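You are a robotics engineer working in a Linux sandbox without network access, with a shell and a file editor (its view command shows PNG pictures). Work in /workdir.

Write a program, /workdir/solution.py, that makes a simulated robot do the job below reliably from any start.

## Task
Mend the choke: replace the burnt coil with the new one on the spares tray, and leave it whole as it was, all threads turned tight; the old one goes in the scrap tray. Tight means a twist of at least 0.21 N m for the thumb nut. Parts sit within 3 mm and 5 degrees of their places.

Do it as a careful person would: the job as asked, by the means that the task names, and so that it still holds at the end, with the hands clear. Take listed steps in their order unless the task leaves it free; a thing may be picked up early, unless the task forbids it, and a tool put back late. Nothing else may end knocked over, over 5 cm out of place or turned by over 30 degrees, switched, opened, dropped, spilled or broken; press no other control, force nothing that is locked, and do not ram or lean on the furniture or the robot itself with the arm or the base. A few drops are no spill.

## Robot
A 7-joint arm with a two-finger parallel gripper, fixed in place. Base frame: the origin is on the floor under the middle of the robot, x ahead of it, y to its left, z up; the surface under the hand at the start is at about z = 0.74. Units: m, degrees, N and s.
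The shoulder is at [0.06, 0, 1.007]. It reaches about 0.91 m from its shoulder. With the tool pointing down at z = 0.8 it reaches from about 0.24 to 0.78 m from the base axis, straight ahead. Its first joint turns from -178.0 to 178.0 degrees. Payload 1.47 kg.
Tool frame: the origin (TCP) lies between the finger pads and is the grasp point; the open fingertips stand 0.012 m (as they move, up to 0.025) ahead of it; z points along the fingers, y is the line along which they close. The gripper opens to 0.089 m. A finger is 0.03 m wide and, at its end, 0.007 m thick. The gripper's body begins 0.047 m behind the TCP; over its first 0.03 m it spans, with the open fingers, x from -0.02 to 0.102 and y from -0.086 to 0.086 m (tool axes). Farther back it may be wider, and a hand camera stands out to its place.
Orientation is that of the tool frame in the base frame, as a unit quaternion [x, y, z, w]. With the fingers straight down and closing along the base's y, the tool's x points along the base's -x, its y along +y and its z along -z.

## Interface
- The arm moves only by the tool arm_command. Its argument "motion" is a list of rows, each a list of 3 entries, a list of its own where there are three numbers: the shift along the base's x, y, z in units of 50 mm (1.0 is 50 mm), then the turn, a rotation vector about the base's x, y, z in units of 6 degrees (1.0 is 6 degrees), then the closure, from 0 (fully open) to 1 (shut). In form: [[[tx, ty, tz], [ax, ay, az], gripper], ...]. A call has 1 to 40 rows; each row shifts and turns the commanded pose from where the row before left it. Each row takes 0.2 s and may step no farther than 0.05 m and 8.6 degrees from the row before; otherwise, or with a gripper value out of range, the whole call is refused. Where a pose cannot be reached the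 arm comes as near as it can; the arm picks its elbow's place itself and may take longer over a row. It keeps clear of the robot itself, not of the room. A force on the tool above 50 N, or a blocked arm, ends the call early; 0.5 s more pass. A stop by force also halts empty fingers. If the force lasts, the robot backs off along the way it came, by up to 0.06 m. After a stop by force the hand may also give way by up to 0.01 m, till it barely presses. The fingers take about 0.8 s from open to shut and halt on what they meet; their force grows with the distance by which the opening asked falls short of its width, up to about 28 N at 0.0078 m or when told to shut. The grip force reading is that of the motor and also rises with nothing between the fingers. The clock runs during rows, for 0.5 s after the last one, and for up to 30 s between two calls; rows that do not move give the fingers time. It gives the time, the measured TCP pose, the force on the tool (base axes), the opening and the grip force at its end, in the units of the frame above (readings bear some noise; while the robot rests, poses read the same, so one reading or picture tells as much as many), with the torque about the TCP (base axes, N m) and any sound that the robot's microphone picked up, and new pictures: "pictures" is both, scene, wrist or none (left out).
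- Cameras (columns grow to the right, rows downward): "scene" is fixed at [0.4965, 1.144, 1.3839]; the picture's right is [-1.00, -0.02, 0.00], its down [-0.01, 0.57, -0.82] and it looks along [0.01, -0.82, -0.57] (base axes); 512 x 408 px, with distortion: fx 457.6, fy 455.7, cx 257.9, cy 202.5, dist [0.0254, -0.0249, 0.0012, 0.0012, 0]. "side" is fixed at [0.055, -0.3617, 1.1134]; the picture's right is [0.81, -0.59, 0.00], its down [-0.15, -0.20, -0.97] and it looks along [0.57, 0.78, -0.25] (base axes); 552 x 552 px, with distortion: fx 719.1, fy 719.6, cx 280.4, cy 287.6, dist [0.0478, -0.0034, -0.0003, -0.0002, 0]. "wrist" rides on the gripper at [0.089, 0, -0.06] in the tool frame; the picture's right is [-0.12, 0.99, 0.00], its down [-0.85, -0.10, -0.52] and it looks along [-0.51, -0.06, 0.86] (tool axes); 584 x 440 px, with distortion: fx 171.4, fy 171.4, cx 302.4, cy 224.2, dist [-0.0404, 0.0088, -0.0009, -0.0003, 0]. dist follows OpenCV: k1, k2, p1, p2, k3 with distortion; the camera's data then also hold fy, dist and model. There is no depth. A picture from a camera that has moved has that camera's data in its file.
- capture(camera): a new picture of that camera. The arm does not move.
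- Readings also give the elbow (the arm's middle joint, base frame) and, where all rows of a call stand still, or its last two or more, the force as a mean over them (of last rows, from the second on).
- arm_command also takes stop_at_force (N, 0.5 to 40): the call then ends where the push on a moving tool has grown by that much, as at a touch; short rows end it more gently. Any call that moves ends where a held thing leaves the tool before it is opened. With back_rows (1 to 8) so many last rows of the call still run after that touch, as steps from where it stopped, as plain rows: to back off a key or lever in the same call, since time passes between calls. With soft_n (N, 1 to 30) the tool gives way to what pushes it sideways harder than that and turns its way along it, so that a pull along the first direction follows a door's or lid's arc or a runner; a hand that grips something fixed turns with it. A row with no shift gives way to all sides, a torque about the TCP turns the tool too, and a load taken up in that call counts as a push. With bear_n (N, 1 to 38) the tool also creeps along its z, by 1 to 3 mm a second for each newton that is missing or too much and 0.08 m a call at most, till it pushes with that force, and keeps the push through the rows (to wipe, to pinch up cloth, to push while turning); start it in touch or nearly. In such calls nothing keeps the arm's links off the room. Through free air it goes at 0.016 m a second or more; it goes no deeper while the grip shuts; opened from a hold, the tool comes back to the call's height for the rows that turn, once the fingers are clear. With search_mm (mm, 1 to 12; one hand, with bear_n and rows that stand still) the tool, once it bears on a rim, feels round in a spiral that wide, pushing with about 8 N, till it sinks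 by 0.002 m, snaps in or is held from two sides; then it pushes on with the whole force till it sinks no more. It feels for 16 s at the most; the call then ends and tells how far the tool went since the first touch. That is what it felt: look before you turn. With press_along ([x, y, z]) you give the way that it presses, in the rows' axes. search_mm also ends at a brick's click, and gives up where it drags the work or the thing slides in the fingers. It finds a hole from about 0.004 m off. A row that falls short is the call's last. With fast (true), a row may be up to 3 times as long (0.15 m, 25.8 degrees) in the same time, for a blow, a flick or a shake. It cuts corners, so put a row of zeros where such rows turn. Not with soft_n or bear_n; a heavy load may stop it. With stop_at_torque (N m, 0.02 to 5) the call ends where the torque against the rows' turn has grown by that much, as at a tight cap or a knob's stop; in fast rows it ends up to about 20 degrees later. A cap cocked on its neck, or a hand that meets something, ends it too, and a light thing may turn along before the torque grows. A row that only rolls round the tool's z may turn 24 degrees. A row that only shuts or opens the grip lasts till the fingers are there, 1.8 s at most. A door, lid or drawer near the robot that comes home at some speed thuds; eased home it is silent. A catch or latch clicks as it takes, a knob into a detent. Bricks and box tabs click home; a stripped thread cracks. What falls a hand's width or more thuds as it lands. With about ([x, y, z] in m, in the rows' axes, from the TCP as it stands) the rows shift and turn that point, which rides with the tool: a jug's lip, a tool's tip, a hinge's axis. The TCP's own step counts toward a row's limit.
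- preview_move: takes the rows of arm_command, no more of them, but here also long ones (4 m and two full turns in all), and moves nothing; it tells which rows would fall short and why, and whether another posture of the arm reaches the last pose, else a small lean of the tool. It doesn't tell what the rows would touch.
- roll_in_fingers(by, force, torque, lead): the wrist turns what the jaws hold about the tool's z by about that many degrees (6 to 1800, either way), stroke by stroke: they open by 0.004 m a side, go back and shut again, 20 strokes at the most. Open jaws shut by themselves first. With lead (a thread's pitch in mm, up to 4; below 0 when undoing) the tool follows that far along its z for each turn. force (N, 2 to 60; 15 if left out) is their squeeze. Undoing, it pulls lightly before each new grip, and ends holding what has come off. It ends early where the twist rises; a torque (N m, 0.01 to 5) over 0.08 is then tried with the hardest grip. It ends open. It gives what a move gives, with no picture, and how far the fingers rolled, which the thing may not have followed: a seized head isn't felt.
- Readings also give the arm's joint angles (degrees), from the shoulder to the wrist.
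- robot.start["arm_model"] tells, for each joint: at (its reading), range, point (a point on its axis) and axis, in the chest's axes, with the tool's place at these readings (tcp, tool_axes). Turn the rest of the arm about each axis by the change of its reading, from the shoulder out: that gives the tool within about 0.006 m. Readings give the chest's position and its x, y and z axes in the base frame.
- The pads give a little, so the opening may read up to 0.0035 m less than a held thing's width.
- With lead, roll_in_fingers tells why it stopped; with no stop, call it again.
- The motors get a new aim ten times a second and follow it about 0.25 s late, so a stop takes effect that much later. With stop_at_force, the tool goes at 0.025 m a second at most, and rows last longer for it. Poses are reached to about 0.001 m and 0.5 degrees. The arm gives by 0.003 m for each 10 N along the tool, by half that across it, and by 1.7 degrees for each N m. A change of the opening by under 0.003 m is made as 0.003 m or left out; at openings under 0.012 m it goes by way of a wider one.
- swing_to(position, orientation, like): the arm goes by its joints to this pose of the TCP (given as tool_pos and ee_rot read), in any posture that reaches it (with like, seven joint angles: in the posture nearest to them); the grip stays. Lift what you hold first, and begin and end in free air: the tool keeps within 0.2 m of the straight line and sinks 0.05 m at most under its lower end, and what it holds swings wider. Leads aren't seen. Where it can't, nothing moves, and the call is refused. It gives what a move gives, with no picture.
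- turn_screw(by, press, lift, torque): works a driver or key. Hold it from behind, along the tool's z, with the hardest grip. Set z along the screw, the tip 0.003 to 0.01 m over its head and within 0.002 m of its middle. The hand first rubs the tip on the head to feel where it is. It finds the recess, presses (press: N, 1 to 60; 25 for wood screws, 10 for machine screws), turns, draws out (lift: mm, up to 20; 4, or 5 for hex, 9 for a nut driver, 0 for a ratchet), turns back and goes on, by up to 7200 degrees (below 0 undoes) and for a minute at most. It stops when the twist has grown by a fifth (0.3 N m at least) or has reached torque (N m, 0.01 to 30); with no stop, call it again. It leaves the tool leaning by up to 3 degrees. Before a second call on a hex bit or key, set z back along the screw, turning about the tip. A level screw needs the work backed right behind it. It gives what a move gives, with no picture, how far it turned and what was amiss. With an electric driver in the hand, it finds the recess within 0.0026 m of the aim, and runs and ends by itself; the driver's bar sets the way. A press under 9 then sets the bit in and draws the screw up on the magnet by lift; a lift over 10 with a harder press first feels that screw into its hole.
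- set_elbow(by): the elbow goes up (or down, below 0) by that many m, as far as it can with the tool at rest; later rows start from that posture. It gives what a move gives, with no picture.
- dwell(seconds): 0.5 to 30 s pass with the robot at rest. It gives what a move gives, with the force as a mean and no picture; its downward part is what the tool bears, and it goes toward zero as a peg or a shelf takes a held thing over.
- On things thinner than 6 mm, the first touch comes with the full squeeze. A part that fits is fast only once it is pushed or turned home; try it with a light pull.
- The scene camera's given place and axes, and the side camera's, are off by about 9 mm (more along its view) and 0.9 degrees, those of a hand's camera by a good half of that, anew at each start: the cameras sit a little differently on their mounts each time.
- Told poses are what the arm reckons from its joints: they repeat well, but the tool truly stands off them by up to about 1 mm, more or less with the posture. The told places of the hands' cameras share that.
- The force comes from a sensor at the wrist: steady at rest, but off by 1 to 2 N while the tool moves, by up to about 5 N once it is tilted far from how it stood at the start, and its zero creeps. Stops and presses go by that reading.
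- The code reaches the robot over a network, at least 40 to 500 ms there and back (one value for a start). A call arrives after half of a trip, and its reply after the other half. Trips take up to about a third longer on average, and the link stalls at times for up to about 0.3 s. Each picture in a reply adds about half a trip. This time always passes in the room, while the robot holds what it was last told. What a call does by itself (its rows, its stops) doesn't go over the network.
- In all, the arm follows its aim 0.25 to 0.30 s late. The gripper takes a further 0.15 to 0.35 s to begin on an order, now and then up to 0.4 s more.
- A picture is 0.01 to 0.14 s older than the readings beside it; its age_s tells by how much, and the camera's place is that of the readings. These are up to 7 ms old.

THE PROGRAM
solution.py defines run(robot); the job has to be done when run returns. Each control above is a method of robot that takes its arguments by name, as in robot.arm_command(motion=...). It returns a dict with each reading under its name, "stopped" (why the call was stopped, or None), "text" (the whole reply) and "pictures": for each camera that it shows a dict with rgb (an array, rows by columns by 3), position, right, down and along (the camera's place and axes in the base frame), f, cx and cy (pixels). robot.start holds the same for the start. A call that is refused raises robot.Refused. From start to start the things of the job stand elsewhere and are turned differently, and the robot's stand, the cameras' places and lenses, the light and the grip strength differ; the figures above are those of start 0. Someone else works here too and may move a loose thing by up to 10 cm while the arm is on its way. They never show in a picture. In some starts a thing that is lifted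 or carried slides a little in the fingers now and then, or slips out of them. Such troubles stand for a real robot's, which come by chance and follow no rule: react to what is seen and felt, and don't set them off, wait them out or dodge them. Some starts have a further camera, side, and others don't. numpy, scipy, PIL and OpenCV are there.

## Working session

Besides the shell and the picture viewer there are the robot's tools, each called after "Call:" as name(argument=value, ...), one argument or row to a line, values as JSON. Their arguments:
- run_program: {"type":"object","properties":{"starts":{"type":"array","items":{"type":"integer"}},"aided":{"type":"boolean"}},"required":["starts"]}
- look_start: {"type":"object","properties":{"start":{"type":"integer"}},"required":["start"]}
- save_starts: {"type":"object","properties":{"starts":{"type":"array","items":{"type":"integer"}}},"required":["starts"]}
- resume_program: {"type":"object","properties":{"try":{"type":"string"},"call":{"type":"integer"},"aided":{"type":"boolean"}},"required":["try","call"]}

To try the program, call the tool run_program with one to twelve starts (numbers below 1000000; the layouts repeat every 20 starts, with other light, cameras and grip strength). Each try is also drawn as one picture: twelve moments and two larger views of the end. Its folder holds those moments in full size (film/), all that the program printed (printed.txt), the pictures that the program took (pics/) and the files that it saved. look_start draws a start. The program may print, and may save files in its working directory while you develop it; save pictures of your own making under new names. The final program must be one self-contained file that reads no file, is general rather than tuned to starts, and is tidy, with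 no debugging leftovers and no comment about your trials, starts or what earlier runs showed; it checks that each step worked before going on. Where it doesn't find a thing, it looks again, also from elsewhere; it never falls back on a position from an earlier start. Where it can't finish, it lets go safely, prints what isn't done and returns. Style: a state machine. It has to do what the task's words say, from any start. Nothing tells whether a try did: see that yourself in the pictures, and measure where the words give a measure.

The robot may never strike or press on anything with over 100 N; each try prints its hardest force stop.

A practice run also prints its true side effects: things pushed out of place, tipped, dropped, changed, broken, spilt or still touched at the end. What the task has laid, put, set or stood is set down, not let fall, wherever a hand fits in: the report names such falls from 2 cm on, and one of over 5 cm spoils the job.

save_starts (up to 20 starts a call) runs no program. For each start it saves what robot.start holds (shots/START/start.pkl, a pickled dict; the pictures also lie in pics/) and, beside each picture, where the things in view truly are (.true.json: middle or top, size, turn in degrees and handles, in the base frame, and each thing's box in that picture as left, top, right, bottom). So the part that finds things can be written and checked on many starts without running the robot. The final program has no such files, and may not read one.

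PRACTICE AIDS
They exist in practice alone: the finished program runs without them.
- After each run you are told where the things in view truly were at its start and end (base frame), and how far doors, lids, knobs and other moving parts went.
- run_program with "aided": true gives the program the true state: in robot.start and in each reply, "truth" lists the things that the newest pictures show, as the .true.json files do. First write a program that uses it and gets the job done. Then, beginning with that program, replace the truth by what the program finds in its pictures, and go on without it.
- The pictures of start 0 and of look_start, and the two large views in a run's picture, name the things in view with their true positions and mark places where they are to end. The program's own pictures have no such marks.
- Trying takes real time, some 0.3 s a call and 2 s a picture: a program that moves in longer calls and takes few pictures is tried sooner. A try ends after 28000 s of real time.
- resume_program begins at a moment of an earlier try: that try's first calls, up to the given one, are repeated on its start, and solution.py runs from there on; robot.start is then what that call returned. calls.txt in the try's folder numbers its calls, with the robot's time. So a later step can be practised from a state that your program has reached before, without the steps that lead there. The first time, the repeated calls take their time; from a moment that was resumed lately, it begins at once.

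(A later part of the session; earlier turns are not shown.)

```bash
cd /workdir && ls && wc -l src/*.py && cat src/10_model.py
```

```text
dev
pics
runs
shots
solution.py
src
start0
view
  298 src/10_model.py
  332 src/20_vision.py
  196 src/30_arm.py
  114 src/40_bench.py
  219 src/50_skills.py
  190 src/60_job.py
 1349 total
"""Mend the choke: swap its burnt coil for the spare one.

Things are found by their colours and then measured by fitting their edges to
the hand camera's pictures. A state machine takes the choke apart and builds
it up again, and checks every step by sight and by feel.
"""
from copy import copy
from dataclasses import dataclass, field, replace
from enum import Enum, auto
from itertools import product

import cv2
import numpy as np
from scipy import ndimage
from scipy.spatial.transform import Rotation

MM = 0.001
UP = np.array([0.0, 0.0, 1.0])

# The choke's proportions in mm; its true size is measured as one scale factor.
LEGS = GOOD_LEG, BURNT_LEG = -35.0, 35.0
PLATE_TOP, COIL_SEAT, YOKE_SEAT, NUT_SEAT, STUD_TOP = 8.0, 30.0, 82.0, 100.0, 112.0
COIL_WIDTH, COIL_HEIGHT = 50.0, 48.0
YOKE_WIDTH, YOKE_HEIGHT = 26.0, 18.0
NUT_WIDTH, NUT_HEIGHT = 28.0, 15.0
TRAY_FLOOR = 4.0
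ROUGH_BENCH_HEIGHT = 0.74


# ---------------------------------------------------------------- geometry

def turn(rotvec):
    """Rotation matrix of a rotation vector in degrees."""
    return cv2.Rodrigues(np.radians(np.asarray(rotvec, float)))[0]


def turn_z(angle):
    return turn(UP * angle)


def rotvec_of(matrix):
    return Rotation.from_matrix(matrix).as_rotvec(degrees=True)


def wrap(angle, period=360.0):
    return (angle + period / 2) % period - period / 2


def length(vector):
    return np.linalg.norm(vector, axis=-1)


def bearing(vector):
    return np.degrees(np.arctan2(vector[1], vector[0]))


def at_height(point, z):
    return np.array([point[0], point[1], z])


def ramp(value, low, high):
    return np.clip((value - low) / (high - low), 0.0, 1.0)


def square_grid(middle, radius, step):
    """Level grid of points round the middle, indexed by x and then y."""
    ticks = np.arange(-radius, radius + step / 2, step)
    return middle + np.stack(np.meshgrid(ticks, ticks, [0.0], indexing="ij"), axis=-1)[:, :, 0]


def segment(start, end, step=3.0):
    """Samples of a straight edge; a row is a point and its tangent."""
    start, end = np.array(start, float), np.array(end, float)
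    span = length(end - start)
    tangent = (end - start) / span
    along = np.linspace(2.0, span - 2.0, max(2, int(span / step)))
    return np.hstack([start + along[:, None] * tangent, np.tile(tangent, (len(along), 1))])


def corners(half_x, half_y, z, x=0.0):
    return [(x + a * half_x, b * half_y, z) for a, b in ((1, 1), (-1, 1), (-1, -1), (1, -1))]


def rectangle(half_x, half_y, z, x=0.0, step=3.0):
    points = corners(half_x, half_y, z, x)
    return np.vstack([segment(points[i - 1], points[i], step) for i in range(4)])


def uprights(half_x, half_y, low, high, x=0.0):
    ends = zip(corners(half_x, half_y, low, x), corners(half_x, half_y, high, x))
    return np.vstack([segment(a, b) for a, b in ends])


def circle(radius, z, x=0.0, count=24):
    angle = np.linspace(0, 2 * np.pi, count, endpoint=False)
    cos, sin, zero = np.cos(angle), np.sin(angle), np.zeros(count)
    return np.column_stack([x + radius * cos, radius * sin, z + zero, -sin, cos, zero])


def box(half_x, half_y, low, high, x=0.0, y=0.0):
    """A solid as a row: its middle, its half sizes and whether it is round."""
    return [x, y, (low + high) / 2, half_x, half_y, (high - low) / 2, False]


def cylinder(radius, low, high, x=0.0):
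    return box(radius, radius, low, high, x)[:6] + [True]


# ---------------------------------------------------------------- models

class Shape:
    """A thing's model, in mm from the middle of its foot.

    edges are fitted exactly, loose_edges belong to parts with some play.
    patches are (colour, samples) pairs; the first one leads the search.
    """

    def __init__(self, solids, edges=(), patches=(), symmetry=360.0, loose_edges=()):
        self.solids = np.vstack(solids).astype(float)
        self.edges = np.vstack([np.zeros((0, 6)), *edges])
        self.loose_edges = np.vstack([np.zeros((0, 6)), *loose_edges])
        self.patches = list(patches)
        self.symmetry = symmetry

    def shifted(self, x, z):
        by = np.array([x, 0, z, 0, 0, 0, 0])
        return Shape(self.solids + by, self.edges + by[:6],
                     [(colour, samples + by[:6]) for colour, samples in self.patches])

    def hides(self, points, eye):
        """Which of the points the shape hides from the eye."""
        half = self.solids[:, 3:6] - 0.3
        offset = points[:, None] - self.solids[:, :3]
        ray = (eye - points + 1e-9)[:, None]
        middle, reach = -offset / ray, half / np.abs(ray)
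        enter, leave = (middle - reach).max(axis=2), (middle + reach).min(axis=2)
        offset, ray = offset[..., :2], ray[..., :2]
        nearest = -(offset * ray).sum(axis=2) / length(ray) ** 2
        miss = length(offset + nearest[..., None] * ray)
        chord = np.sqrt(np.maximum(half[:, 0] ** 2 - miss ** 2, 0)) / length(ray)
        chord = np.where(self.solids[:, 6] > 0, chord, np.inf)
        enter, leave = np.maximum(enter, nearest - chord), np.minimum(leave, nearest + chord)
        return np.any(np.maximum(enter, 0) < np.minimum(leave, 1), axis=1)

    def distance(self, points):
        """Signed distance of the points from the nearest of the solids' boxes."""
        outside = np.abs(points[..., None, :] - self.solids[:, :3]) - self.solids[:, 3:6]
        return (length(np.maximum(outside, 0)) + np.minimum(outside.max(axis=-1), 0)).min(axis=-1)


def level_patch(colour, samples):
    """A colour that is expected at the samples; a row becomes a point and its normal."""
    return colour, np.hstack([samples[:, :3], np.tile(UP, (len(samples), 1))])


def upright_patch(colour, samples):
    return colour, np.hstack([samples[:, :3], np.cross(samples[:, 3:], UP)])


def coil_shape(flange, tape):
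    half, bore, top = COIL_WIDTH / 2, 14.8, COIL_HEIGHT
    band = np.vstack([rectangle(23.5, 23.5, z, step=11) for z in (19, 29)])
    return Shape(
        solids=[box(half, half, 0, 2), box(23, 23, 2, top - 2), box(half, half, top - 2, top)],
        edges=[rectangle(half, half, z) for z in (0, 2, top - 2, top)]
        + [rectangle(bore, bore, z, step=2) for z in (0, top)],
        patches=[level_patch(flange, rectangle(20, 20, top, step=9)), upright_patch(tape, band),
                 level_patch("not white", rectangle(8, 8, top, step=6))],
        symmetry=90.0)


def tray_shape(colour, half, height):
    rim = half - 2
    return Shape(
        solids=[box(half, half, 0, TRAY_FLOOR)]
        + [box(2, half, 0, height, x=x) for x in (-rim, rim)]
        + [box(half, 2, 0, height, y=y) for y in (-rim, rim)],
        patches=[level_patch(colour, rectangle(half - 10, half - 10, height, step=12)),
                 level_patch("not " + colour, rectangle(half + 12, half + 12, height / 2, step=12))],
        symmetry=90.0)


def leaflet_shape():
    """A card that leans back from the middle of its front edge."""
    def strip(colour, left, right):
        return level_patch(colour, segment((left, 6, 8), (right, 6, 8), step=10))

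    return Shape(
        solids=[box(215, 97 * (1 - share), 0, 270 * share, y=100 + 97 * share)
                for share in np.linspace(0.05, 0.95, 10)],
        patches=[strip("white", -30, 30), strip("white", -190, 190),
                 strip("white", -210, -150), strip("not white", -280, -220),
                 strip("white", 150, 210), strip("not white", 220, 280),
                 level_patch("bench", segment((-190, -15, 0), (190, -15, 0), step=30))])


def choke_shape(mounted):
    """The core with the given (shape, x, z) parts on it; the burnt coil's leg is at +x."""
    parts = [(shape is NUT, shape.shifted(x, z))
             for shape, x, z in sorted(mounted, key=lambda item: (-item[2], item[1]))]
    patches = [patch for _, part in parts for patch in part.patches
               if patch[0] not in ("hole", "not white")]
    return Shape(
        solids=[CORE.solids] + [part.solids for _, part in parts],
        edges=[CORE.edges] + [part.edges for firm, part in parts if firm],
        loose_edges=[part.edges for firm, part in parts if not firm],
        patches=patches + CORE.patches)


GOOD_COIL = coil_shape("white", "yellow")
BURNT_COIL = coil_shape("dull", "dull")
SCRAP_TRAY = tray_shape("red", 68, 28)
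SPARES_TRAY = tray_shape("deep blue", 64, 10)
LEAFLET = leaflet_shape()

NUT = Shape(
    solids=[cylinder(NUT_WIDTH / 2, 5, NUT_HEIGHT), cylinder(9, 0, 5)],
    edges=[circle(13.5, NUT_HEIGHT, count=48), circle(4.2, NUT_HEIGHT)],
    patches=[level_patch("brass", circle(9.5, NUT_HEIGHT, count=10))],
    symmetry=0.0)

YOKE = Shape(
    solids=[box(48, YOKE_WIDTH / 2, 0, YOKE_HEIGHT)],
    edges=[rectangle(48, YOKE_WIDTH / 2, z) for z in (0, YOKE_HEIGHT)]
    + [uprights(48, YOKE_WIDTH / 2, 0, YOKE_HEIGHT)]
    + [circle(5, YOKE_HEIGHT, x, 36) for x in LEGS],
    patches=[level_patch("hole", circle(2, YOKE_HEIGHT, x, 5)) for x in LEGS]
    + [level_patch("steel", rectangle(20, 7, YOKE_HEIGHT, step=8))],
    symmetry=180.0)

CORE = Shape(
    solids=[box(75, 42, 0, PLATE_TOP), box(48, 13, PLATE_TOP, COIL_SEAT)]
    + [box(13, 13, COIL_SEAT, YOKE_SEAT, x) for x in LEGS]
    + [cylinder(4, YOKE_SEAT, STUD_TOP, x) for x in LEGS],
    edges=[rectangle(75, 42, PLATE_TOP, step=5)]
    + [rectangle(13, 13, YOKE_SEAT, x) for x in LEGS]
    + [uprights(13, 13, COIL_SEAT, YOKE_SEAT, x) for x in LEGS]
    + [circle(3.4, STUD_TOP, x, 36) for x in LEGS],
    patches=[level_patch("blue", rectangle(70, 37, PLATE_TOP, step=14)),
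             level_patch("bench", rectangle(92, 58, 0, step=25))])


@dataclass(frozen=True)
class Body:
    """A shape at a place in the base frame."""
    shape: Shape
    position: np.ndarray
    axes: np.ndarray = field(default_factory=lambda: np.eye(3))
    scale: float = 1.0

    @property
    def yaw(self):
        return bearing(self.axes[:, 0])

    @property
    def tilt(self):
        return np.degrees(np.arccos(np.clip(self.axes[2, 2], -1, 1)))

    def to_world(self, points):
        return self.position + np.asarray(points) @ self.axes.T * (self.scale * MM)

    def to_local(self, points):
        return (points - self.position) @ self.axes / (self.scale * MM)

    def changed(self, by):
        """Shifted (mm), turned (degrees) and grown (per cent) by seven numbers."""
        return Body(self.shape, self.position + by[:3] * MM, turn(by[3:6]) @ self.axes,
                    self.scale * (1 + by[6] / 100))

    def seen_from(self, position, axes):
        """The same body, told in the frame with that place."""
        return replace(self, position=(self.position - position) @ axes, axes=axes.T @ self.axes)

    def footprint(self):
        x, y, _, half_x, half_y = self.shape.solids[0, :5]
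        return self.to_world(np.add(corners(half_x, half_y, 0), (x, y, 0)))

    def hides(self, points, eye):
        return self.shape.hides(self.to_local(points), self.to_local(eye))

    def distance(self, points):
        return self.shape.distance(self.to_local(points)) * self.scale * MM


def tip_ahead(opening):
    """How far the fingertips stand ahead of the TCP; the fingers swing on links."""
    return np.sqrt(0.055 ** 2 - (opening / 2 - 0.009) ** 2) - 0.030


def hand_body(position, axes, opening):
    """What of the hand can stand in its own camera's view."""
    half, tip = opening / 2 / MM, tip_ahead(opening) / MM
    solids = [box(30, 50, -150, -44)]
    for side in (-1, 1):
        solids += [box(17, 5.5, tip - 48, tip + 2, y=side * (half + 3.5)),
                   box(12, 8, tip - 60, tip - 8, y=side * (half + 8)),
                   box(20, 26, -90, tip - 44, y=side * (half + 22))]
    return Body(Shape(solids), position, axes)
```

```bash
cd /workdir && cat src/20_vision.py
```

```text
# ---------------------------------------------------------------- vision

def white_of(picture):
    """The colour in which this camera shows white things."""
    pixels = np.asarray(picture["rgb"], np.float32).reshape(-1, 3)
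    pixels = pixels[pixels.max(axis=1) < 250]
    darkest = pixels.min(axis=1)
    return np.median(pixels[darkest >= np.percentile(darkest, 98)], axis=0)


class View:
    """A picture with its camera.

    mount corrects the camera's told place: a shift (mm) and a turn (degrees)
    in its own axes. blockers are bodies that may hide what is looked for.
    """

    def __init__(self, picture, white, mount=np.zeros(6), blockers=()):
        self.rgb = cv2.GaussianBlur(np.asarray(picture["rgb"], np.float32) / white, (0, 0), 0.7)
        self.colours = colour_maps(self.rgb)
        self.told_eye = np.asarray(picture["position"], float)
        self.told_axes = np.column_stack([picture[key] for key in ("right", "down", "along")])
        self.focus = np.array([picture["f"], picture.get("fy", picture["f"])])
        self.centre = np.array([picture["cx"], picture["cy"]])
        self.distortion = picture.get("dist", np.zeros(5))
        self.mount = mount
        self.blockers = list(blockers)

    @property
    def eye(self):
        return self.told_eye + self.told_axes @ self.mount[:3] * MM

    def project(self, points, mount=None):
        """Pixels of the points; far outside the picture if they are out of the lens's field."""
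        mount = self.mount if mount is None else mount
        seen = ((points - self.told_eye) @ self.told_axes - mount[:3] * MM) @ turn(mount[3:])
        depth = np.maximum(seen[..., 2], 1e-4)
        x, y = seen[..., 0] / depth, seen[..., 1] / depth
        k1, k2, p1, p2, k3 = self.distortion
        r2 = x * x + y * y
        radial = 1 + r2 * (k1 + r2 * (k2 + r2 * k3))
        bent = np.stack([x * radial + 2 * p1 * x * y + p2 * (r2 + 2 * x * x),
                         y * radial + 2 * p2 * x * y + p1 * (r2 + 2 * y * y)], axis=-1)
        return np.where((r2 < 4.0)[..., None], bent * self.focus + self.centre, -1000.0)

    def seen_from(self, position, axes):
        """The same view, told in the frame with that place."""
        view = copy(self)
        view.told_eye, view.told_axes = (self.told_eye - position) @ axes, axes.T @ self.told_axes
        view.blockers = [body.seen_from(position, axes) for body in self.blockers]
        return view

    def contains(self, pixels):
        rows, columns = self.rgb.shape[:2]
        return np.all((pixels > 2) & (pixels < (columns - 3, rows - 3)), axis=-1)

    def unhidden(self, points, *bodies):
        hidden = np.zeros(len(points), bool)
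        for body in (*bodies, *self.blockers):
            hidden |= body.hides(points, self.eye)
        return ~hidden

    def sees(self, points, *bodies):
        return self.contains(self.project(points)) & self.unhidden(points, *bodies)


def sample(image, pixels):
    """The image's values at a two-dimensional array of pixels."""
    return cv2.remap(image, pixels.astype(np.float32), None, cv2.INTER_LINEAR,
                     borderMode=cv2.BORDER_REPLICATE)


def colour_maps(rgb):
    """How much each pixel looks like each of the job's materials, from 0 to 1."""
    red, green, blue = np.moveaxis(rgb, 2, 0)
    brightest, darkest = rgb.max(axis=2) + 0.04, rgb.min(axis=2)
    coolness = (np.maximum(green, blue) - red) / brightest
    yellow = (ramp((np.minimum(red, green) - blue) / brightest, 0.15, 0.3)
              * ramp(red / (green + 0.01), 0.8, 0.95) * ramp(green / (red + 0.01), 0.62, 0.75))
    is_red = ramp((red - np.maximum(green, blue)) / brightest, 0.33, 0.48)
    plain = (1 - yellow) * (1 - is_red)
    grey = (1 - ramp(coolness, 0.14, 0.3)) * plain
    white = grey * ramp(darkest, 0.35, 0.62) * ramp(darkest / brightest, 0.6, 0.75)
    around = cv2.morphologyEx(brightest, cv2.MORPH_CLOSE, np.ones((31, 31), np.uint8))
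    maps = {
        "yellow": yellow,
        "brass": np.maximum(yellow, 0.8 * ramp(darkest, 0.85, 1.02)),
        "red": is_red,
        "white": white,
        "dull": grey * (1 - ramp(darkest, 0.4, 0.7)),
        "steel": grey,
        "hole": ramp(1 - brightest / around, 0.2, 0.5) * plain,
        "bench": ramp(coolness, 0.02, 0.14),
        "blue": ramp(coolness, 0.03, 0.15) * ramp((blue - green) / brightest, 0.0, 0.15),
        "deep blue": ramp(coolness, 0.4, 0.55) * ramp((blue - green) / brightest, 0.2, 0.33),
    }
    return {**maps, **{"not " + colour: 1 - share for colour, share in maps.items()}}


def colour_match(view, body, changes=np.zeros((1, 7))):
    """How well the picture's colours agree with the body, for each small change of it."""
    colours, samples = zip(*body.shape.patches)
    patch = np.repeat(np.arange(len(samples)), [len(s) for s in samples])
    points, normals = np.hsplit(np.vstack(samples), 2)
    points, normals = body.to_world(points), normals @ body.axes.T
    facing = ((view.eye - points) * normals).sum(axis=1) > 0.33 * length(view.eye - points)
    visible = facing & view.unhidden(points, body)
    arms, by = points[visible] - body.position, changes[:, None]
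    arms = (arms + np.cross(np.radians(by[..., 3:6]), arms)) * (1 + by[..., 6:] / 100)
    pixels = view.project(body.position + by[..., :3] * MM + arms)
    agreement = np.full((len(colours), len(changes)), 0.5)
    for index, colour in enumerate(colours):
        own = pixels[:, patch[visible] == index]
        if own.shape[1] >= 3:
            values = sample(view.colours[colour], own)
            agreement[index] = np.where(view.contains(own), values, 0.4).mean(axis=1)
    return np.exp(np.log(0.05 + 0.95 * agreement).mean(axis=0))


def search(view, body, radius, step, yaw_range=180.0):
    """Places near the body, at its height, where the colours match it: (score, body), best first."""
    colour, samples = body.shape.patches[0]
    anchor = samples[:, :3].mean(axis=0)
    grid = square_grid(at_height(body.position, body.to_world(anchor)[2]), radius + 0.04, step)
    pixels = view.project(grid)
    seen = sample(view.colours[colour], pixels) * view.contains(pixels)
    spread = 1 + 2 * round(length(samples[:, :3] - anchor).max() * MM / step)
    spots = grid[ndimage.uniform_filter(seen, spread) > 0.25]
    cell_size = 0.3 * (view.eye[2] - body.position[2])
    cells = np.unique(np.round(spots / cell_size), axis=0, return_inverse=True)[1].ravel()
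    yaw_range = min(yaw_range, body.shape.symmetry / 2)
    found = []
    for cell in np.unique(cells):
        middle = spots[cells == cell].mean(axis=0)
        shifts = np.pad((spots[cells == cell] - middle) / MM, ((0, 0), (0, 4)))
        for yaw in np.linspace(-yaw_range, yaw_range, 1 + 2 * round(yaw_range / 10)):
            trial = replace(body, axes=turn_z(yaw) @ body.axes)
            trial = replace(trial, position=trial.position + middle - trial.to_world(anchor))
            scores = colour_match(view, trial, shifts)
            found.append((scores.max(), trial.changed(shifts[scores.argmax()])))
    return best_apart([(score, trial) for score, trial in found
                       if score > 0.35 and length(trial.position - body.position) < radius], 0.02)


def best_apart(found, gap):
    """The best few of the (score, body) pairs that lie at least the gap apart."""
    kept = []
    for score, body in sorted(found, key=lambda item: -item[0]):
        if len(kept) < 4 and all(length(body.position - b.position) > gap for _, b in kept):
            kept.append((score, body))
    return kept


def refine(views, body, freedom):
    """Moves the body to where its colours match best."""
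    draws = np.random.default_rng(0).normal(size=(200, 7)) * freedom
    for share in (0.6, 0.4, 0.3, 0.2):
        scores = sum(colour_match(view, body, share * draws) for view in views)
        body = body.changed(share * draws[np.argsort(-scores)[:8]].mean(axis=0))
    return body


def spot(views, body, radius, step=0.007):
    """Rough places of the body in pictures taken from afar, the likeliest first."""
    found = []
    for view in views:
        for _, trial in search(view, body, radius, step):
            trial = refine(views, trial, (2 * step / MM, 2 * step / MM, 0, 0, 0, 6, 3))
            scores = [colour_match(other, trial)[0] for other in views]
            if max(scores) > 0.6:
                found.append((np.mean(scores), trial))
    return [trial for _, trial in best_apart(found, 0.04)]


@dataclass
class Matches:
    """Edge samples of a body, each with the picture's edge that was found beside it."""
    view: View
    points: np.ndarray
    pixels: np.ndarray
    normals: np.ndarray
    weights: np.ndarray

    def misses(self, body, mount=None):
        pixels = self.view.project(body.to_world(self.points), mount)
        return ((pixels - self.pixels) * self.normals).sum(axis=1)


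def match_edges(view, body, reach):
    """Looks across each visible edge of the body, up to reach pixels, for a step in colour."""
    edges = np.vstack([body.shape.edges, body.shape.loose_edges])
    trust = np.where(np.arange(len(edges)) < len(body.shape.edges), 1.0, min(1.0, 0.03 * reach ** 2))
    visible = view.sees(body.to_world(edges[:, :3]), body)
    edges, trust = edges[visible], trust[visible]
    pixels = view.project(body.to_world(edges[:, :3]))
    if not len(edges):
        return Matches(view, edges[:, :3], pixels, pixels, trust)
    tangents = view.project(body.to_world(edges[:, :3] + 0.1 * edges[:, 3:])) - pixels
    tangents /= length(tangents)[:, None] + 1e-12
    normals = tangents[:, ::-1] * (1, -1)
    offsets = np.arange(-reach - 1, reach + 1.01, 0.5)
    across = pixels[:, None] + offsets[:, None] * normals[:, None]
    profile = np.mean([sample(view.rgb, across + k * tangents[:, None]) for k in (-1, 0, 1)], axis=0)
    profile = np.sqrt(profile + 0.05)
    slope = length(profile[:, 2:] - profile[:, :-2])
    before, here, after = slope[:, :-2], slope[:, 1:-1], slope[:, 2:]
    offsets = offsets[2:-2]
    appeal = np.sqrt(here) * (here >= before) * (here > after) * np.exp(-(offsets / reach) ** 2)
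    best = np.arange(len(edges)), appeal.argmax(axis=1)
    bend = np.minimum(before[best] - 2 * here[best] + after[best], -1e-6)
    offset = offsets[best[1]] + np.clip(0.25 * (before[best] - after[best]) / bend, -0.5, 0.5)
    weights = trust * ramp(here[best], 0.006, 0.028) * (appeal[best] > 0)
    return Matches(view, edges[:, :3], pixels + offset[:, None] * normals, normals, weights)


def least_squares(misses, weights, start, freedom, tolerance):
    """Robust Gauss-Newton; freedom is how far each value may be expected to lie from zero."""
    values, freedom = np.array(start, float), np.array(freedom, float)
    free = np.flatnonzero(freedom)
    for _ in range(4):
        now = misses(values)
        slopes = np.column_stack([(misses(values + 0.01 * np.eye(len(values))[i]) - now) / 0.01
                                  for i in free])
        weighted = slopes.T * (weights / (1 + (now / tolerance) ** 2) ** 2)
        prior = 1 / freedom[free] ** 2
        values[free] -= np.linalg.solve(weighted @ slopes + np.diag(prior),
                                        weighted @ now + prior * values[free])
    return values


def fit(views, body, freedom, reaches=(5, 4, 3, 2, 2)):
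    """Moves the body until its edges lie on those in the pictures."""
    change = np.zeros(7)
    for reach in reaches:
        matches = [match_edges(view, body.changed(change), reach) for view in views]
        change = least_squares(
            lambda by: np.concatenate([m.misses(body.changed(by)) for m in matches]),
            np.concatenate([m.weights for m in matches]), change, freedom, 0.6 * reach)
    return body.changed(change)


def edge_support(view, body):
    """The share of the body's visible edges that the picture bears out."""
    matches = match_edges(view, body, 2)
    if len(matches.points) < 20:
        return 0.0
    return float(np.mean((np.abs(matches.misses(body)) < 1.2) & (matches.weights > 0)))


def locate(view, body, radius, freedom, yaw_range=180.0):
    """The body as the picture shows it within radius of its place, or None."""
    results = []
    guesses = [refine([view], trial, freedom) for _, trial in search(view, body, radius, 0.003, yaw_range)]
    for guess in [body] + guesses:
        trial = fit([view], guess, freedom)
        colours, edges = colour_match(view, trial)[0], edge_support(view, trial)
        growth = 100 * abs(trial.scale / body.scale - 1)
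        if colours > 0.55 and edges > 0.65 and growth < 4 + freedom[6]:
            results.append((colours * edges, trial))
    return max(results, key=lambda item: item[0])[1] if results else None


def locate_in_hand(view, body):
    """The held body as it may have slid between the fingers, or None; all in the tool frame."""
    fits = []
    for x, z, pitch in product((0, -4, 4), (0, 3, -3, 7), (0, -8, 8)):
        trial = fit([view], body.changed(np.array([x, 0, z, 0, pitch, 0, 0])),
                    (4, 1, 4, 1, 4, 1, 0), (10, 6, 4, 3, 2))
        fits.append((edge_support(view, trial), trial))
        if fits[-1][0] > 0.9:
            break
    support, trial = max(fits, key=lambda item: item[0])
    return trial if support > 0.7 else None


def calibrate(sightings, yoke_top=None):
    """The choke and the camera's mount from (view, body) pairs taken from all sides.

    yoke_top is the height at which the yoke was felt, if it has been.
    """
    first = sightings[0][1]
    matches = [match_edges(view, body, 2) for view, body in sightings]

    def choke_of(values):
        body = first.changed(values[:7])
        rise = 0.0 if yoke_top is None else yoke_top - body.to_world((0, 0, NUT_SEAT))[2]
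        return replace(body, position=body.position + rise * UP)

    freedom = (30, 30, 30, 0, 0, 10, 10) + (4, 4, 4, 0.3, 0.3, 0.3)
    values = np.zeros(13)
    for tolerance in (40, 10, 3, 1, 1, 1):
        values = least_squares(
            lambda v: np.concatenate([m.misses(choke_of(v), v[7:]) for m in matches]),
            np.concatenate([m.weights for m in matches]), values, freedom, tolerance)
        for view, _ in sightings:
            view.mount = values[7:]
        if tolerance <= 3:
            matches = [match_edges(view, choke_of(values), 2) for view, _ in sightings]
    return choke_of(values), values[7:]


def bench_top(views, things):
    """The stretch of the bench from its front edge to the things on it, as a tall box."""
    feet = np.vstack([thing.footprint() for thing in things])
    middle, radius, step = feet.mean(axis=0), 0.7, 0.005
    grid = square_grid(middle, radius, step)
    plans = []
    for view in views:
        plan = np.log(sample(view.rgb, view.project(grid)) + 0.08)
        plan[~view.sees(grid.reshape(-1, 3)).reshape(grid.shape[:2])] = np.nan
        plans.append(plan)
    edges = []
    for angle in np.arange(0.0, 360.0, 0.5):
        axes = turn_z(angle)
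        low, high = ((feet - middle) @ axes).min(axis=0), ((feet - middle) @ axes).max(axis=0)
        depths = np.arange(high[0] - 0.02, -middle @ axes[:, 0] - 0.1, step)
        if len(depths) < 10:
            continue
        lines = np.stack(np.meshgrid(depths, np.linspace(low[1], high[1], 40)), axis=-1)
        cells = (lines @ axes[:2, :2].T + radius) / step
        tones = np.vstack([sample(plan, cells[..., ::-1]) for plan in plans])
        jumps = ramp(length(tones[:, 2:] - tones[:, :-2]), 0.1, 0.3)
        scores = np.nansum(jumps, axis=0) / (np.isfinite(jumps).sum(axis=0) + 20)
        edges.append((scores.max(), angle, low, (depths[scores.argmax() + 1], high[1], 0.0)))
    score, angle, low, high = max(edges, key=lambda edge: edge[0], default=(0, 0, 0, 0))
    if score < 0.45:
        return None
    half = (high - low) / 2 / MM
    return Body(Shape([box(half[0], half[1], -500, 500)]),
                middle + turn_z(angle) @ (low + high) / 2, turn_z(angle))
```

```bash
cd /workdir && cat src/30_arm.py src/40_bench.py
```

```text
# ---------------------------------------------------------------- arm

SHOULDER = np.array([0.06, 0.0, 1.007])
MIN_STRETCH, MAX_STRETCH = 0.25, 0.635
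MAX_ROLL = 150.0
WIDEST = 0.0888
SIDEWAYS_STIFFNESS = 2500.0
STILL = [0.0, 0.0, 0.0]

# Balls that enclose the hand (x, y, z, radius in mm), and a finger from the inside of its tip.
HAND_BALLS = [(0, -28, -70, 28), (0, 28, -70, 28), (0, -15, -115, 45), (0, 15, -115, 45),
              (0, 0, -180, 50), (0, 0, -250, 55), (60, 0, -90, 20), (95, 0, -75, 25),
              (-45, 0, -100, 20)]
FINGER_BALLS = [(-9, 4, -6, 7), (9, 4, -6, 7), (0, 6, -27, 15), (0, 20, -60, 24)]


class Trouble(Exception):
    """A step did not work."""


@dataclass(frozen=True)
class Pose:
    """A place of the TCP.

    heading is the bearing of the hand's camera side; tilt leans the fingers that way.
    """
    position: np.ndarray
    heading: float
    tilt: float = 0.0

    @property
    def axes(self):
        return turn_z(self.heading) @ turn((0, -self.tilt, 0)) @ np.diag([1, -1, -1])

    @property
    def roll(self):
        """About the angle of the arm's last joint."""
        return wrap(bearing(self.position - SHOULDER) - self.heading)

    @property
    def wrist(self):
        along = self.axes[:, 2]
        flange = self.position - 0.247 * along
        across = np.cross(along, np.cross(SHOULDER - flange, along))
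        return flange + 0.076 * across / length(across)

    @property
    def stretch(self):
        return length(self.wrist - SHOULDER)

    @property
    def reachable(self):
        return MIN_STRETCH < self.stretch < MAX_STRETCH and abs(self.roll) <= MAX_ROLL

    def moved(self, up=0.0, ahead=0.0, left=0.0):
        return replace(self, position=self.position + turn_z(self.heading) @ (ahead, left, up))

    def raised_to(self, height):
        return self.moved(up=max(0.0, height - self.position[2]))

    def within_reach(self):
        """This pose, shifted towards or away from the robot as far as need be."""
        excess = self.stretch - np.clip(self.stretch, MIN_STRETCH, MAX_STRETCH)
        outward = turn_z(bearing(self.position - SHOULDER))[:, 0]
        return replace(self, position=self.position - excess * outward)

    def clearance(self, opening, obstacles):
        """The least room between the obstacles and the hand or the forearm."""
        half, tip = opening / 2 / MM, tip_ahead(opening) / MM
        balls = np.array(HAND_BALLS + [(x, side * (half + y), tip + z, radius)
                                       for x, y, z, radius in FINGER_BALLS for side in (-1, 1)]) * MM
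        forearm = np.linspace(self.wrist, (self.wrist + SHOULDER) / 2, 6)
        middles = np.vstack([self.position + balls[:, :3] @ self.axes.T, forearm])
        radii = np.append(balls[:, 3], [0.05] * len(forearm))
        return min((body.distance(middles) - radii).min() for body in obstacles)


def pose_with_roll(position, roll, tilt=0.0):
    return Pose(position, bearing(position - SHOULDER) - roll, tilt)


def upright_pose(position, heading, period=180.0):
    """Of the poses whose headings are whole periods from this one, that with the least roll."""
    return pose_with_roll(position, wrap(Pose(position, heading).roll, period))


class Arm:
    """Moves the robot and keeps its newest readings."""

    def __init__(self, robot):
        self.robot = robot
        self.closure = 0.0
        self.mount = np.zeros(6)
        self.white = white_of(robot.start["pictures"]["wrist"])
        self.idle_force, self.idle_twist = np.zeros(3), 0.0
        self.read(robot.start)

    def read(self, reply):
        self.position = np.array(reply["tool_pos"])
        self.axes = Rotation.from_quat(reply["ee_rot"]).as_matrix()
        self.last_joint = reply["joint angles"][6]
        self.force = np.array(reply.get("mean force", reply["wrist_force"]))
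        self.twist = reply["moment"][2]
        self.opening = reply["grip_width"]

    @property
    def pose(self):
        heading = bearing(self.axes[:, 1]) + 90
        return Pose(self.position, heading, np.degrees(np.arcsin(self.axes[2, 0])))

    @property
    def roll(self):
        return self.last_joint + wrap(self.pose.roll - self.last_joint)

    def look(self):
        picture = self.robot.capture(camera="wrist")["pictures"]["wrist"]
        hand = hand_body(self.position, self.axes, self.opening)
        return View(picture, self.white, self.mount, [hand])

    def rows(self, shift=STILL, rotvec=STILL, step=0.04, turn_step=8.0):
        count = int(max(1, np.ceil(length(shift) / step), np.ceil(length(rotvec) / turn_step)))
        return [[(np.array(shift) / count / 0.05).tolist(),
                 (np.array(rotvec) / count / 6).tolist(), self.closure]] * count

    def send(self, rows, **guards):
        """Runs the rows; gives the reason if they were stopped."""
        for first in range(0, len(rows), 40):
            reply = self.robot.arm_command(motion=rows[first:first + 40], **guards)
            self.read(reply)
            if "left the tool" in str(reply["stopped"]):
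                raise Trouble("a part slipped out of the fingers")
            if reply["stopped"]:
                return reply["stopped"]
        return None

    def rest(self):
        """Stands still until the force and the twist read steadily."""
        self.send(self.rows() * 3)

    def tare(self):
        self.rest()
        self.idle_force, self.idle_twist = self.force, self.twist

    def open(self, width=WIDEST):
        self.closure = float(np.clip(1 - width / WIDEST, 0, 1))
        self.send(self.rows())

    def shut(self):
        self.open(0.0)

    def move(self, goal, step=0.02, **guards):
        """Straight to a pose close by."""
        rotvec = rotvec_of(goal.axes @ self.axes.T)
        return self.send(self.rows(goal.position - self.position, rotvec, step, 4.0), **guards)

    def approach(self, goal, tolerance=1.5 * MM):
        """Slowly to a pose among the things, where nothing should be in the way."""
        for _ in range(3):
            if self.move(goal, 5 * MM, stop_at_force=6):
                raise Trouble("the hand met something in its way")
            if length(goal.position - self.position) < tolerance:
                break

    def ease(self, height, force=4.0, step=2 * MM):
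        """Up or down until something holds, giving way sideways; tells if it got to the height."""
        for _ in range(8):
            before = self.position[2]
            if not self.send(self.rows((height - before) * UP, step=step), stop_at_force=force):
                return True
            self.rest()
            if abs(self.position[2] - before) < MM:
                break
            self.send(self.rows(at_height(self.force - self.idle_force, 0) / SIDEWAYS_STIFFNESS))
        return False

    def spin(self, angle, rise=0.0, step=23.0, **guards):
        """Rolls the upright hand; a positive angle undoes a thread."""
        return self.send(self.rows(rise * UP, angle * UP, turn_step=step), **guards)

    def travel(self, goal, height):
        """To any pose, crossing the bench at no less than the height and never winding up the wrist."""
        first, last, roll = self.pose.raised_to(height), goal.raised_to(height), self.roll
        count = int(max(length(last.position - first.position) / 0.03, abs(last.roll - roll) / 6,
                        abs(last.tilt - first.tilt) / 4)) + 1
        rows, before = [], self
        for share in np.linspace(0, 1, count + 1):
            pose = pose_with_roll(first.position + share * (last.position - first.position),
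                                  roll + share * (last.roll - roll),
                                  first.tilt + share * (last.tilt - first.tilt)).within_reach()
            rows += self.rows(pose.position - before.position, rotvec_of(pose.axes @ before.axes.T))
            before = pose
        stop = self.send(rows)
        if stop:
            raise Trouble(f"the arm was stopped on its way ({stop})")


# ---------------------------------------------------------------- what is known of the bench

@dataclass(frozen=True)
class Kind:
    """A sort of part, with its measures in the choke's mm."""
    shape: Shape
    width: float   # between the fingers
    grip: float    # height of the fingertips over its foot
    seat: float    # height of its foot in the finished choke
    mouth: float   # height of its foot where it is threaded on
    rest: float    # height of its foot where it sinks no more


NUT_KIND = Kind(NUT, NUT_WIDTH, 4.0, NUT_SEAT, STUD_TOP, NUT_SEAT + 6)
YOKE_KIND = Kind(YOKE, YOKE_WIDTH, 3.0, YOKE_SEAT, STUD_TOP, YOKE_SEAT)
COIL_KIND = Kind(GOOD_COIL, COIL_WIDTH, 30.0, COIL_SEAT, YOKE_SEAT, COIL_SEAT)
BURNT_KIND = replace(COIL_KIND, shape=BURNT_COIL)


@dataclass(eq=False)
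class Part:
    """A part of the choke; body is where it lies while it is not mounted."""
    name: str
    kind: Kind
    leg: float
    mounted: bool = True
    body: Body = None


class Bench:
    """The things on the bench as they were last seen, and the poses that follow from them."""

    def __init__(self):
        self.nuts = [Part("thumb nut", NUT_KIND, leg) for leg in LEGS]
        self.yoke = Part("yoke", YOKE_KIND, 0.0)
        self.burnt = Part("burnt coil", BURNT_KIND, BURNT_LEG)
        self.spare = Part("new coil", COIL_KIND, BURNT_LEG, mounted=False)
        self.parts = [*self.nuts, self.yoke, self.burnt, self.spare,
                      Part("good coil", COIL_KIND, GOOD_LEG)]
        self.core = Body(CORE, at_height(SHOULDER, ROUGH_BENCH_HEIGHT))
        self.scrap_tray = self.spares_tray = self.leaflet = self.top = None

    @property
    def height(self):
        return self.core.position[2]

    @property
    def unit(self):
        """One of the choke's mm, in metres."""
        return self.core.scale * MM

    @property
    def choke(self):
        mounted = [(p.kind.shape, p.leg, p.kind.seat) for p in self.parts if p.mounted]
        return replace(self.core, shape=choke_shape(mounted))

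    def seat_of(self, part):
        return replace(self.core, shape=part.kind.shape,
                       position=self.core.to_world((part.leg, 0, part.kind.seat)))

    def obstacles(self, but):
        loose = [p.body for p in self.parts if not p.mounted and p is not but]
        return [self.scrap_tray, self.spares_tray, self.leaflet, *loose] + [self.choke] * (not but.mounted)

    def floor_under(self, point):
        in_tray = any(tray.distance(at_height(point, self.height)) < 2 * MM
                      for tray in (self.scrap_tray, self.spares_tray))
        return at_height(point, self.height + TRAY_FLOOR * MM * in_tray)

    def gape_for(self, part):
        """How wide the fingers are to be round the part."""
        return part.kind.width * self.unit + 0.022

    def grip_height(self, part):
        """How high over the part's foot the TCP is to be."""
        return part.kind.grip * self.unit + tip_ahead(part.kind.width * self.unit)

    def grip_at_seat(self, part):
        """The upright grip across the choke on the part where it belongs."""
        return upright_pose(self.seat_of(part).position + self.grip_height(part) * UP, self.core.yaw)

    def grip_on(self, part, body):
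        """The most upright grip on the loose part that is in reach and has room."""
        position = body.position + self.grip_height(part) * UP
        grips = [(tilt + 2 * abs(skew), Pose(position, body.yaw + side + skew, tilt))
                 for side in np.arange(0, 360, body.shape.symmetry or 45)
                 for tilt in range(0, 65, 5) for skew in (0, -8, 8, -16, 16)]
        return self.roomiest(part, [(cost + abs(grip.roll) / 40, grip) for cost, grip in grips], 0.005)

    def parking_for(self, part, tilt):
        """A grip that holds the part on a free spot near the choke."""
        spots = square_grid(self.core.position, 0.36, 0.02).reshape(-1, 3)
        room = np.min([-0.7 * self.top.distance(spots)]
                      + [body.distance(spots) for body in self.obstacles(part)], axis=0)
        costs = length(spots - self.core.position) - 4 * np.minimum(room, 0.1)
        usable = (room > 0.04) & (np.abs(length((spots - SHOULDER)[:, :2]) - 0.51) < 0.15)
        return self.roomiest(part, [
            (cost + abs(roll) / 2000, pose_with_roll(spot + self.grip_height(part) * UP, roll, tilt))
            for cost, spot in zip(costs[usable], spots[usable]) for roll in (0, -40, 40, -80, 80)], 0.03)

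    def roomiest(self, part, poses, enough):
        """The cheapest of the (cost, pose) pairs that leaves the hand enough room, or else most."""
        obstacles, cramped = self.obstacles(part), []
        for _, pose in sorted(poses, key=lambda item: item[0]):
            room = pose.clearance(self.gape_for(part), obstacles) if pose.reachable else -1.0
            if room > enough:
                return pose
            cramped.append((room, pose))
        room, pose = max(cramped, key=lambda item: item[0], default=(-1.0, None))
        if room < -0.004:
            raise Trouble(f"there is no room for the hand at the {part.name}")
        return pose
```

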